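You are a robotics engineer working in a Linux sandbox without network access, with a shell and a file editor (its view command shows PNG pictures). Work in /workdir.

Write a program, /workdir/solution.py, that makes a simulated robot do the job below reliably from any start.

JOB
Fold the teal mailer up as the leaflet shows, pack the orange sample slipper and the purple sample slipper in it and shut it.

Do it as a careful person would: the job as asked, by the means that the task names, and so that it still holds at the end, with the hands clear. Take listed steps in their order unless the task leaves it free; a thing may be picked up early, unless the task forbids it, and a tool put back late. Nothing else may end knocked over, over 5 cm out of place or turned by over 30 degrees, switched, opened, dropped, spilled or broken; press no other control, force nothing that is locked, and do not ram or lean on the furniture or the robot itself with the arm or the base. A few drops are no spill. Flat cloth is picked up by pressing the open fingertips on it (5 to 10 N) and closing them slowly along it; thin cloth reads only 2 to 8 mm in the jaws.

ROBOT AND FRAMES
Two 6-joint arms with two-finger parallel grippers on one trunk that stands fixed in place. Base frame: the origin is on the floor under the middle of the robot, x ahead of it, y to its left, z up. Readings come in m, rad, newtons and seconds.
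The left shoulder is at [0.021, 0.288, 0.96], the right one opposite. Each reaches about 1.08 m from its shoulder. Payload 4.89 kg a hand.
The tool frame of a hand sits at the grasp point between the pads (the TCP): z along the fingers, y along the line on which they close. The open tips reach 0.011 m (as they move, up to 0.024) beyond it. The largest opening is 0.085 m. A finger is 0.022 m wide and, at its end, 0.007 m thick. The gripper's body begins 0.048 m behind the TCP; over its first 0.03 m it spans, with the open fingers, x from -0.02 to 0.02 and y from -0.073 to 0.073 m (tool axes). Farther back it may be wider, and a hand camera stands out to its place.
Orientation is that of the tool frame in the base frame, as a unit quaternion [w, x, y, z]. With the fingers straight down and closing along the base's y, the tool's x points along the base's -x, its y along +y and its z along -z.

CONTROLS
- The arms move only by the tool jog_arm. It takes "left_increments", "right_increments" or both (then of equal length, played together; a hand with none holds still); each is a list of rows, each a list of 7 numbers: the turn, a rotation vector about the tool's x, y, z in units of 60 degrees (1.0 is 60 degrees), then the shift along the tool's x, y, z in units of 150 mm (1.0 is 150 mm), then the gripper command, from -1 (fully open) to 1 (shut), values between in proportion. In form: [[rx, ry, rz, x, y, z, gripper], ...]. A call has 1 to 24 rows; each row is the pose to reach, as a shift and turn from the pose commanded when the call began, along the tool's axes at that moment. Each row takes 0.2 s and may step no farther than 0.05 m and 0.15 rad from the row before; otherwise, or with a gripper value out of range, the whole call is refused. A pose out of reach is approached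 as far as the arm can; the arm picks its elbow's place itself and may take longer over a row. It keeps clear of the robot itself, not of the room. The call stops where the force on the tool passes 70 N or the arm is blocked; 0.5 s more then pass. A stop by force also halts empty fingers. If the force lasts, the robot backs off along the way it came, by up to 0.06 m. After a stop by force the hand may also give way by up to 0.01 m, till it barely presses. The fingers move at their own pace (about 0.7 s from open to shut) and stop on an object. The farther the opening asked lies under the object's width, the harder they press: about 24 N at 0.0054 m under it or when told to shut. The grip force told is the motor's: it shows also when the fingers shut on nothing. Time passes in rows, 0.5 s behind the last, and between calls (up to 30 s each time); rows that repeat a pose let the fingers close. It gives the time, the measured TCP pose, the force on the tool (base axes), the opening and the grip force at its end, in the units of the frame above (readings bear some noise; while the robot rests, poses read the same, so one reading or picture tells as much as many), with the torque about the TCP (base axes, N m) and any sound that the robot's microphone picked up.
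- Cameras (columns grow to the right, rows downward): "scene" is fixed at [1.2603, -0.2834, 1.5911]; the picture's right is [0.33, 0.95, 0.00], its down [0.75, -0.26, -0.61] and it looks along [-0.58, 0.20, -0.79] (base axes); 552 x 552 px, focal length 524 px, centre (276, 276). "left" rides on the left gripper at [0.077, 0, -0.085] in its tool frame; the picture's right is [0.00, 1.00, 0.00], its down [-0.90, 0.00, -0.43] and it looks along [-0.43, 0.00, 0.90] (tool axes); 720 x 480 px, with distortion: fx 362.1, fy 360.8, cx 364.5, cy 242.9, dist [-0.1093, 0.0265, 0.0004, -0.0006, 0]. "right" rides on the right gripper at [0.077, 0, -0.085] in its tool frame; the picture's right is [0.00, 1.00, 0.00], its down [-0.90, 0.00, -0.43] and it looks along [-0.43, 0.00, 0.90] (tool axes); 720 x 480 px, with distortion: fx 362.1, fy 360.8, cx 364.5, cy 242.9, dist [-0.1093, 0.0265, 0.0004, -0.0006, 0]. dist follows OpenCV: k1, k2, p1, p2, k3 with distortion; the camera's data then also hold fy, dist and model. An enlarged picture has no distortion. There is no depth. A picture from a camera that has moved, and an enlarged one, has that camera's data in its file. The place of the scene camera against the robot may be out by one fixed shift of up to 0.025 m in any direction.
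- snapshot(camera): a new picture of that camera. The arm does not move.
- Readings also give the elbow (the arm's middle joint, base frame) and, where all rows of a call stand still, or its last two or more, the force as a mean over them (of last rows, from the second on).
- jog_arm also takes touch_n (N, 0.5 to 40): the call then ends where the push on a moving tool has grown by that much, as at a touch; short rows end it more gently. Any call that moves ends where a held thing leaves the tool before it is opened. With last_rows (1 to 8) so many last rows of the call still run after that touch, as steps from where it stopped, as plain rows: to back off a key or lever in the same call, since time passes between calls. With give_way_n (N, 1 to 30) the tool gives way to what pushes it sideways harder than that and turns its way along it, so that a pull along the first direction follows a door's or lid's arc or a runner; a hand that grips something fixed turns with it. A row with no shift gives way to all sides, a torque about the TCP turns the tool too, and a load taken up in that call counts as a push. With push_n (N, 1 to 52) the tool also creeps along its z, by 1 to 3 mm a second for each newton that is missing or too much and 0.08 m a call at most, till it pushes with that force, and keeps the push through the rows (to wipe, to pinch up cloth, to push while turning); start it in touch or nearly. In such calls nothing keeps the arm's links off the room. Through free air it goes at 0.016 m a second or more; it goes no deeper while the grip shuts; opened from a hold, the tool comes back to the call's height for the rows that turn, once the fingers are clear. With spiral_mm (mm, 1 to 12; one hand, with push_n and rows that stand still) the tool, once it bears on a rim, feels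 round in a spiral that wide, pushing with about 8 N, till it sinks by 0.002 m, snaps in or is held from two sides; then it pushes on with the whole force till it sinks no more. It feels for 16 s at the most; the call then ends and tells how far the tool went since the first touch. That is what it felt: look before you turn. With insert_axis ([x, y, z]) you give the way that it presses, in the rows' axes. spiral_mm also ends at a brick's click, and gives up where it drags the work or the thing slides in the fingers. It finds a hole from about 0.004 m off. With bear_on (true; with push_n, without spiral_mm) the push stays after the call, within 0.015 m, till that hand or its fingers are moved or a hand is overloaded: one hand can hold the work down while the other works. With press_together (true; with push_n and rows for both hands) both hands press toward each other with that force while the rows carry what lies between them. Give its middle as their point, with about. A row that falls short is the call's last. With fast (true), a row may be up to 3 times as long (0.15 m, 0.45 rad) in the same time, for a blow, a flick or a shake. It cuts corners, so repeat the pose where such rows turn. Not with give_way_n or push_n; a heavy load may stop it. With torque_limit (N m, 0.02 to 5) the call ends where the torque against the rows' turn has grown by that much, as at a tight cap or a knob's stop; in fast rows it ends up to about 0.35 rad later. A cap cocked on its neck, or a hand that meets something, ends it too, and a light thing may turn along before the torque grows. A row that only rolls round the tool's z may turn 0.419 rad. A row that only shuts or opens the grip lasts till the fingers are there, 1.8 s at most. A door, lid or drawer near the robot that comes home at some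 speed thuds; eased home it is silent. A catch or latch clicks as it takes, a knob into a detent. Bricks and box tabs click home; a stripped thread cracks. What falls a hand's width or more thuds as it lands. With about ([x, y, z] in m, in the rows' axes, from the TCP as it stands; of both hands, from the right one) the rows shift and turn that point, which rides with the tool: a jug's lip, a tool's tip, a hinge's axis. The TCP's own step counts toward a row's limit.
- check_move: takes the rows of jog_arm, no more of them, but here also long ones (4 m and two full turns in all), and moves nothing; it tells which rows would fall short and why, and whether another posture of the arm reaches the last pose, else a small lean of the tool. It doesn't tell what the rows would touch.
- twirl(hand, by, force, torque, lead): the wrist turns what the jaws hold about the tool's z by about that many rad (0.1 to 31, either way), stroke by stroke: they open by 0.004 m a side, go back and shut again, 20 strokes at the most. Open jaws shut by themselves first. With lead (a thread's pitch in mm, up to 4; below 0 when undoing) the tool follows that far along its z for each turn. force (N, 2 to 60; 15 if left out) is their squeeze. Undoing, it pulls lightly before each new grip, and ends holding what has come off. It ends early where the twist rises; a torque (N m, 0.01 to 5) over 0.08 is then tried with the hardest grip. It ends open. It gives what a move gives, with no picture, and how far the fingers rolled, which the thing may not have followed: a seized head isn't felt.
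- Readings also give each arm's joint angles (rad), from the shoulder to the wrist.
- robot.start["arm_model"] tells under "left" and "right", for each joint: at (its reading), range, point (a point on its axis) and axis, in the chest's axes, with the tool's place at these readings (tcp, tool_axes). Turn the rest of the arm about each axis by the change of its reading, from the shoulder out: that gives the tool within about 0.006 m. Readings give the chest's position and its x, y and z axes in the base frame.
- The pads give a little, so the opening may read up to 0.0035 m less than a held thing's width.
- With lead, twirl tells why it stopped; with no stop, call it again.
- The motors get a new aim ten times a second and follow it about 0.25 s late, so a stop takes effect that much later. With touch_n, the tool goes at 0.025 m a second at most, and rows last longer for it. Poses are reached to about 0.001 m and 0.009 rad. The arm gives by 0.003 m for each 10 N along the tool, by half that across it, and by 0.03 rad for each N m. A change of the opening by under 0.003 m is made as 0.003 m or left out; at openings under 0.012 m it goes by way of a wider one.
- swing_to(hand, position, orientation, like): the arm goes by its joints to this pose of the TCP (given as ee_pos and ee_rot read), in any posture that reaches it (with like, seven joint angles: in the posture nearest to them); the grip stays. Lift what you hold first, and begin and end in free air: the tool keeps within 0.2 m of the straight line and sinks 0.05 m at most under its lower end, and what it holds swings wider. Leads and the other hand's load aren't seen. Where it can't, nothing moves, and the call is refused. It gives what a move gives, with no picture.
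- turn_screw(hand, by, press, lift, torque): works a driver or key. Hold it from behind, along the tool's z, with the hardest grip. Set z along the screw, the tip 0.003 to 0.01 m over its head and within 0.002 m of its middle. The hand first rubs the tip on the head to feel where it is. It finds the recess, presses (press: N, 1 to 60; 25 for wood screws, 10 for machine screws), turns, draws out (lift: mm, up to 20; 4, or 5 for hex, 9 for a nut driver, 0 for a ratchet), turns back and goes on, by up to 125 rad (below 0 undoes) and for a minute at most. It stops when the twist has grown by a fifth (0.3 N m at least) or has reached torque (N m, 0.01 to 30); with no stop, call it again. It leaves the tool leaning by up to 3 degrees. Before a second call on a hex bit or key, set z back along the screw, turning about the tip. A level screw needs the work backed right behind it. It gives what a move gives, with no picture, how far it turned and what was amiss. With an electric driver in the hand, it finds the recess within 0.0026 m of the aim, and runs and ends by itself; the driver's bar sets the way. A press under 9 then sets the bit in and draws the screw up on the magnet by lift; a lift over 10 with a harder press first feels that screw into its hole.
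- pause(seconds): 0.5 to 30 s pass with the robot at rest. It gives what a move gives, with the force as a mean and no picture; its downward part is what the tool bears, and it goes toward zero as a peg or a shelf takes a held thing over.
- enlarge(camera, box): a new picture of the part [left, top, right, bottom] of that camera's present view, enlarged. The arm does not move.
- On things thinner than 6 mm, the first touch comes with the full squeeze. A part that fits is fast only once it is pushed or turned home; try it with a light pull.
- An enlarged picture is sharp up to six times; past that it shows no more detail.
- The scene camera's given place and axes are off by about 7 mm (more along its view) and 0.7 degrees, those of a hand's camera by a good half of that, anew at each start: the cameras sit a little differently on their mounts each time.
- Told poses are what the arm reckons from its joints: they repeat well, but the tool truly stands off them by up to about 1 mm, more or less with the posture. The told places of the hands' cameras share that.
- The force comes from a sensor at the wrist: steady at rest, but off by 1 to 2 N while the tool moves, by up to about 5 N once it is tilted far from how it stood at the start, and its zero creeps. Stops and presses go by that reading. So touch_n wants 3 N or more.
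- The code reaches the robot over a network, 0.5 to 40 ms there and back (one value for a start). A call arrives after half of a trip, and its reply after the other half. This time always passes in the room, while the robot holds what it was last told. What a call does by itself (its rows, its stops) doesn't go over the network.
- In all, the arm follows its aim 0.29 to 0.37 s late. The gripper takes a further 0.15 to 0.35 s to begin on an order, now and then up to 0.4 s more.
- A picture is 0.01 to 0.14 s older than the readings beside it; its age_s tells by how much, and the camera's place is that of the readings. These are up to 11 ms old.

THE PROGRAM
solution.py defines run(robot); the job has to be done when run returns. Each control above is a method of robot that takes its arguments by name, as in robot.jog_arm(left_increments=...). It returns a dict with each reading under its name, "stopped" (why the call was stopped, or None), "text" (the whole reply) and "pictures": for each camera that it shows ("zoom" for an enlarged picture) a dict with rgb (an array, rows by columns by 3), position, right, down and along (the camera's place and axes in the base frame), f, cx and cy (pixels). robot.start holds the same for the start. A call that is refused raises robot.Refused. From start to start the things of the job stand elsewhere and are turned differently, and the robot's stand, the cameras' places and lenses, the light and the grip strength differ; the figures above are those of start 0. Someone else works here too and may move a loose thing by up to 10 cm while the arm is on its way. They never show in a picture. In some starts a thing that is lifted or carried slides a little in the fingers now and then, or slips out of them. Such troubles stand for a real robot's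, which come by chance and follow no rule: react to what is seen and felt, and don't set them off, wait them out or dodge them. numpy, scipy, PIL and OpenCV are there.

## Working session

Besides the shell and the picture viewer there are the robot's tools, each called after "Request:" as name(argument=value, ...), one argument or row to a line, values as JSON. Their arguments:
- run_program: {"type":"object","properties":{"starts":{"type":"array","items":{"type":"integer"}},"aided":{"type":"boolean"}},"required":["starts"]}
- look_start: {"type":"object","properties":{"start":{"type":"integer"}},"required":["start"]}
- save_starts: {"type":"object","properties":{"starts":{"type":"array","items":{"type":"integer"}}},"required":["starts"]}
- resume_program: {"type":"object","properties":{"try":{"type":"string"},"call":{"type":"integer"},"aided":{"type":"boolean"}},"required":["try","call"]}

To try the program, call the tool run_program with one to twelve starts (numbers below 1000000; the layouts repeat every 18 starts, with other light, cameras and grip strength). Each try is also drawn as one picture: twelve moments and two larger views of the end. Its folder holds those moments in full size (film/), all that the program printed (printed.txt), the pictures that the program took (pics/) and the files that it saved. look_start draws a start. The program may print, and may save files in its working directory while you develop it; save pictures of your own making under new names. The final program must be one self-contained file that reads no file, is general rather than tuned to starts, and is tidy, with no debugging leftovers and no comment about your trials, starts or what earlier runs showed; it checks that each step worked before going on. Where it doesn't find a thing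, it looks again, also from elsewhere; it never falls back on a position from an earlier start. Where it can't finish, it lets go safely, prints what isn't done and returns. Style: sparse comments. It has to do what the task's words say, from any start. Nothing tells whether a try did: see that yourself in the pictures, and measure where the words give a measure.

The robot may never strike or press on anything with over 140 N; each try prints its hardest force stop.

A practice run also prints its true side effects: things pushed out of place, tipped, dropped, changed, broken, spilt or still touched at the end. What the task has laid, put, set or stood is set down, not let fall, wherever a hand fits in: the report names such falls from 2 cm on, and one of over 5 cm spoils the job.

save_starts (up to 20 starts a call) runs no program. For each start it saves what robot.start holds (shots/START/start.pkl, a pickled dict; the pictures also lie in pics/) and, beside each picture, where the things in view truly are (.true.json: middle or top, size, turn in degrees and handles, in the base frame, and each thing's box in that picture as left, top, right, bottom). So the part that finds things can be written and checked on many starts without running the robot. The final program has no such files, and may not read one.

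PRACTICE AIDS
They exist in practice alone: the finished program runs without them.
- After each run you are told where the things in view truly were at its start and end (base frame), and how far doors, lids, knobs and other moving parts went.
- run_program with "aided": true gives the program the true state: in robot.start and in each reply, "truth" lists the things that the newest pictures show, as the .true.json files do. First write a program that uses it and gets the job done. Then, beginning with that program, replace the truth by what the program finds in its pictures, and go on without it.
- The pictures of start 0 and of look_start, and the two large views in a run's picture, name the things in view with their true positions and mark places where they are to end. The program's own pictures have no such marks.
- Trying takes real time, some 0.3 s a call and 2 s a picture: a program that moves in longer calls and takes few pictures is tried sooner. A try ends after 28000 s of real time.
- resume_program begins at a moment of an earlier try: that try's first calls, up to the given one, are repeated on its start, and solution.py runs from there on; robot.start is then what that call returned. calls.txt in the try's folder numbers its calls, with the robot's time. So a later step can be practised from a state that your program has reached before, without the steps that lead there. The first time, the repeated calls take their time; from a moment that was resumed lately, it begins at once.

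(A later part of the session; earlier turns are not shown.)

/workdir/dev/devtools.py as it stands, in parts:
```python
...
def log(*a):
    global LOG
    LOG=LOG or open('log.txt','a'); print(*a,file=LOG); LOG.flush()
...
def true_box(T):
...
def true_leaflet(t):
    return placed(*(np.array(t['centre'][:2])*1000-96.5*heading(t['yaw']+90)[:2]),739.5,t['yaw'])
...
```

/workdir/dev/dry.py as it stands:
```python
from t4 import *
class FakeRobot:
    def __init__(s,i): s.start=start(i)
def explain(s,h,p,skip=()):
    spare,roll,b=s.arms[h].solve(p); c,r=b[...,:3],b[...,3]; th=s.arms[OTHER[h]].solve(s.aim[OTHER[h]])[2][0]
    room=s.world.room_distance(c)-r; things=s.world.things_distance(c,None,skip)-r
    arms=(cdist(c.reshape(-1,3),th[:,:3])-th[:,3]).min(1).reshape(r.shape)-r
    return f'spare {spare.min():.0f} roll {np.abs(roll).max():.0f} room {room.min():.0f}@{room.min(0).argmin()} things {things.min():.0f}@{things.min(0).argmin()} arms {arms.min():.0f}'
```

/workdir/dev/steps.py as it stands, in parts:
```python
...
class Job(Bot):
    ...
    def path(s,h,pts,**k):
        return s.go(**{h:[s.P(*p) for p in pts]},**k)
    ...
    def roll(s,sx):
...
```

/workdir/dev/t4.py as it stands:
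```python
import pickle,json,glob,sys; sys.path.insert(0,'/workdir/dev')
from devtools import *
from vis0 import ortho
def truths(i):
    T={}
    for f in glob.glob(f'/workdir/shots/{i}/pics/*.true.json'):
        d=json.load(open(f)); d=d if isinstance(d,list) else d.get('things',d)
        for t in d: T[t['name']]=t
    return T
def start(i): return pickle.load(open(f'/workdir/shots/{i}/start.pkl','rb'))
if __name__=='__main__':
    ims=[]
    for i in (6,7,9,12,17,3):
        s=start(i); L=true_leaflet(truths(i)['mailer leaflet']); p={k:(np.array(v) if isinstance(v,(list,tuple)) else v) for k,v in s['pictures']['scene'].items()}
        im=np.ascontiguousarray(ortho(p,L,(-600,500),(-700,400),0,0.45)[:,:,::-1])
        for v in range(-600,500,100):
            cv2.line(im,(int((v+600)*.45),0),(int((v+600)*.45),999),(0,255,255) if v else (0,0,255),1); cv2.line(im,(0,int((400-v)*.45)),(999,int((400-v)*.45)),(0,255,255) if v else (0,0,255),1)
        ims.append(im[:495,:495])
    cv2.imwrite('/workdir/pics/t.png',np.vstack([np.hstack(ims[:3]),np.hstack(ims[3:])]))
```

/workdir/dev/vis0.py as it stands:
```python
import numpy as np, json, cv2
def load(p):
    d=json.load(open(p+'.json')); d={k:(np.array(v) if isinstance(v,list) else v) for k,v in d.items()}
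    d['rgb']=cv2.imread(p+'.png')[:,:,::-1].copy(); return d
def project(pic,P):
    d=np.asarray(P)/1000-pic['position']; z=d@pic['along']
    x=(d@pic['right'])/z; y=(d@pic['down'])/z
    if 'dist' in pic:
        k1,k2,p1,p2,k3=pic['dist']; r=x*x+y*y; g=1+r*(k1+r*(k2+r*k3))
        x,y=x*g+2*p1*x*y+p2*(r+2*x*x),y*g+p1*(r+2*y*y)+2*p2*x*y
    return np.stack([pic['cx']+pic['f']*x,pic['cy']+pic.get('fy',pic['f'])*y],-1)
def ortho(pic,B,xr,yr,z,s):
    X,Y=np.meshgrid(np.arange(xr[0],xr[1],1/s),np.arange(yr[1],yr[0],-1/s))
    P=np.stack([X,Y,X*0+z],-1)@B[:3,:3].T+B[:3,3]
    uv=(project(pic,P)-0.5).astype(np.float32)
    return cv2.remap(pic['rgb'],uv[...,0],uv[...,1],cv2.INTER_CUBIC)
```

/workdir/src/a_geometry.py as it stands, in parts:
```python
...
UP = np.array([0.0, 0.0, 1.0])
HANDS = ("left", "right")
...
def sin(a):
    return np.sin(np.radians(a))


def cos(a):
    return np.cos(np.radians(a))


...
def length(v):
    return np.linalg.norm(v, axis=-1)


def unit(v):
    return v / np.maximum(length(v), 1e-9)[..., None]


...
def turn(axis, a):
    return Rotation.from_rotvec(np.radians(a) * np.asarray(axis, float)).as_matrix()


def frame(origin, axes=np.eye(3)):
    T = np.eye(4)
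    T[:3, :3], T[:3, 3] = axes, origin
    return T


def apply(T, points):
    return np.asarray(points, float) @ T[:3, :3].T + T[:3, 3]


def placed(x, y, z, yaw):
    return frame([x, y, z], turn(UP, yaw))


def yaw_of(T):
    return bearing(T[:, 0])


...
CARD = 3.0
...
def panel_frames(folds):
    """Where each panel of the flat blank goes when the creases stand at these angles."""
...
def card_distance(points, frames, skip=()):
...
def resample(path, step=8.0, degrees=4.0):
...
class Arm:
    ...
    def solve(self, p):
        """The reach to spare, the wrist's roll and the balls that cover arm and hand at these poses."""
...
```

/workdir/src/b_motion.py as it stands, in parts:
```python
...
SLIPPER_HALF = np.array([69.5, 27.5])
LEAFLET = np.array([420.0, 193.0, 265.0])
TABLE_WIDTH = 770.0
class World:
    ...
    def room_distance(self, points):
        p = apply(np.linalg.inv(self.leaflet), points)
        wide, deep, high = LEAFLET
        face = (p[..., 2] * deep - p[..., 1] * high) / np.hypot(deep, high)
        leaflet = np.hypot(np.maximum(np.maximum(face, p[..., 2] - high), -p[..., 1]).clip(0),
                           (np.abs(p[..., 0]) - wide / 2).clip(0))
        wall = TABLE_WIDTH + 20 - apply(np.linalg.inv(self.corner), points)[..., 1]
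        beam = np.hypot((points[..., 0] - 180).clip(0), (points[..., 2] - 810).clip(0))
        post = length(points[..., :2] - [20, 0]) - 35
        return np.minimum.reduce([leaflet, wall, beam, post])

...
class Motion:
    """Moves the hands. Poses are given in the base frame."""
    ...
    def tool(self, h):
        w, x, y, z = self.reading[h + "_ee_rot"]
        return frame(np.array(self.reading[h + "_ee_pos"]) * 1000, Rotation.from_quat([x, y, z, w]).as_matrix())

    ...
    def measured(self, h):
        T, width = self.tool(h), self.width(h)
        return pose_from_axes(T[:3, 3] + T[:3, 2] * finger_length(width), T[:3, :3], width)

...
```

View /workdir/pics/t.png

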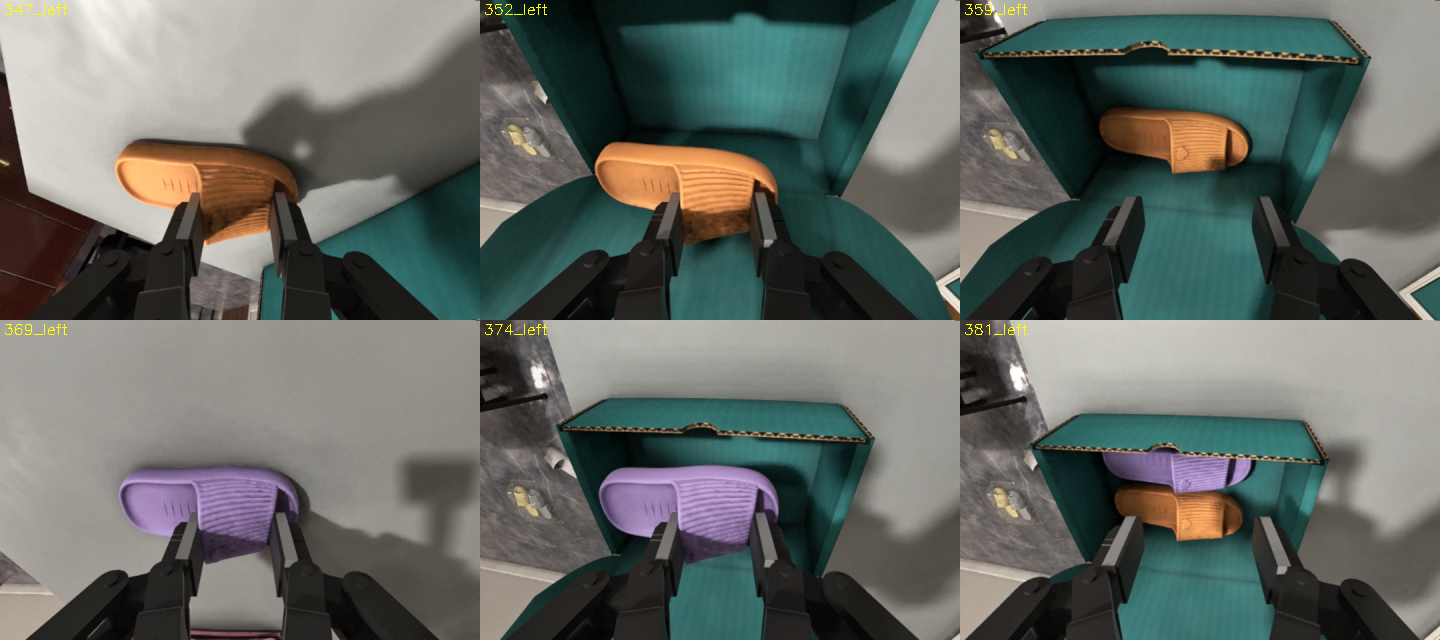

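```bash
cd /workdir && cp solution.py dev/s_pack.py
python3 - <<'E'
import sys; sys.path.insert(0,'/workdir/dev')
from t4 import *
s=start(6); print({k:(v if k!='rgb' else v.shape) for k,v in s['pictures']['left'].items()}); print({k:(v if k!='rgb' else v.shape) for k,v in s['pictures']['scene'].items()})
print([round(truths(i)['teal mailer']['centre'][2],3) for i in range(18)],[start(i)['chest position'] for i in (1,7,13)], truths(3)['mailer leaflet'])
ims=[]
for i in (6,9,12,3):
    s=start(i); L=true_leaflet(truths(i)['mailer leaflet']); p={k:(np.array(v) if isinstance(v,(list,tuple)) else v) for k,v in s['pictures']['scene'].items()}
    F=L@frame([0,0,0],turn([1,0,0],np.degrees(np.arctan2(265,193))))
    im=np.ascontiguousarray(ortho(p,F,(-250,250),(-30,370),0,1.0)[:,:,::-1])
    for v in range(-200,201,100): cv2.line(im,(v+250,0),(v+250,999),(0,0,255),1)
    for v in range(0,301,100): cv2.line(im,(0,370-v),(999,370-v),(0,0,255),1)
    ims.append(im)
cv2.imwrite('/workdir/pics/t.png',np.hstack(ims))
E
```

```text
{'position': array([0.5, 0.2, 1.1]), 'right': array([-0.,  1., -0.]), 'down': array([0.9, 0. , 0.4]), 'along': array([ 0.4, -0. , -0.9]), 'f': 362.1, 'cx': 364.5, 'cy': 242.9, 'fy': 360.8, 'dist': array([-0.1,  0. ,  0. , -0. ,  0. ]), 'model': 'radial', 'age_s': 0.034, 'rgb': (480, 720, 3)}
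{'position': array([ 0.9, -0.6,  1.5]), 'right': array([1. , 0.3, 0. ]), 'down': array([ 0.2, -0.7, -0.7]), 'along': array([-0.2,  0.7, -0.7]), 'f': 534.7, 'cx': 276.0, 'cy': 276.0, 'age_s': 0.045, 'rgb': (552, 552, 3)}
[0.741, 0.741, 0.741, 0.741, 0.741, 0.741, 0.741, 0.741, 0.741, 0.741, 0.741, 0.741, 0.741, 0.741, 0.741, 0.741, 0.741, 0.741] [[0.0, 0.0001, 0.9598], [-0.0, 0.0001, 0.96], [0.0, -0.0001, 0.96]] {'name': 'mailer leaflet', 'centre': [0.714, 0.454, 0.873], 'size': [0.42, 0.193, 0.265], 'yaw': 2.0, 'tilt': 0, 'foot_top_z': [0.74, 1.005], 'box': [470, -14, 728, 500]}
```

View /workdir/pics/t.png

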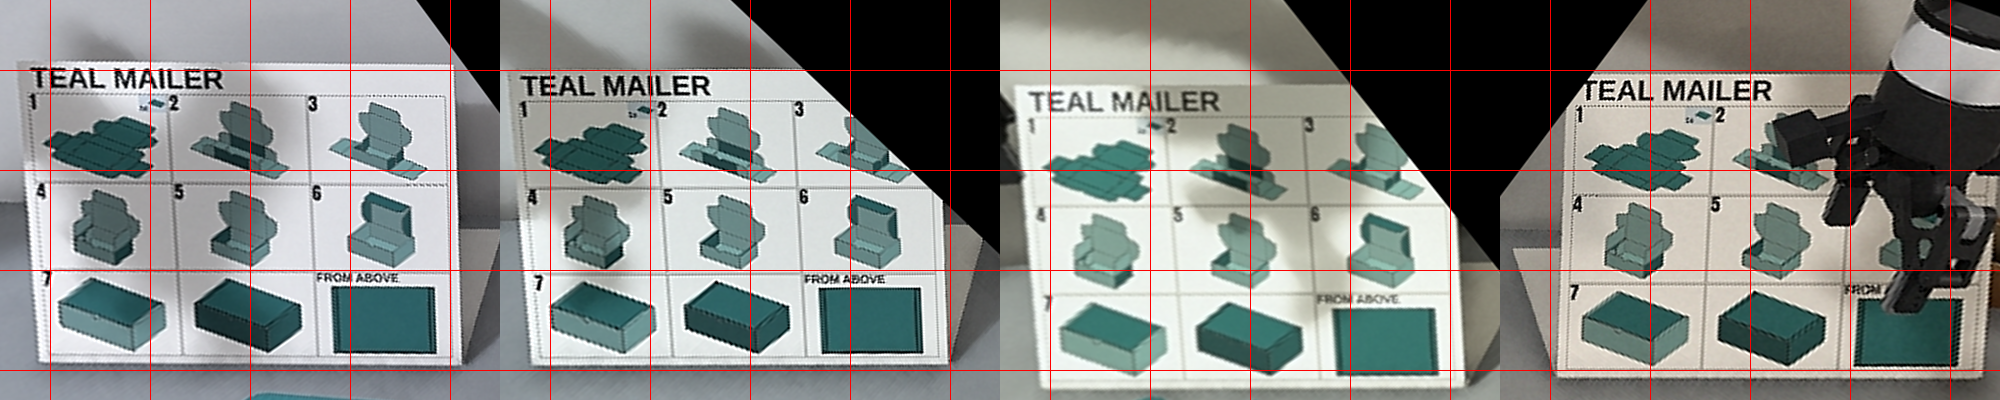

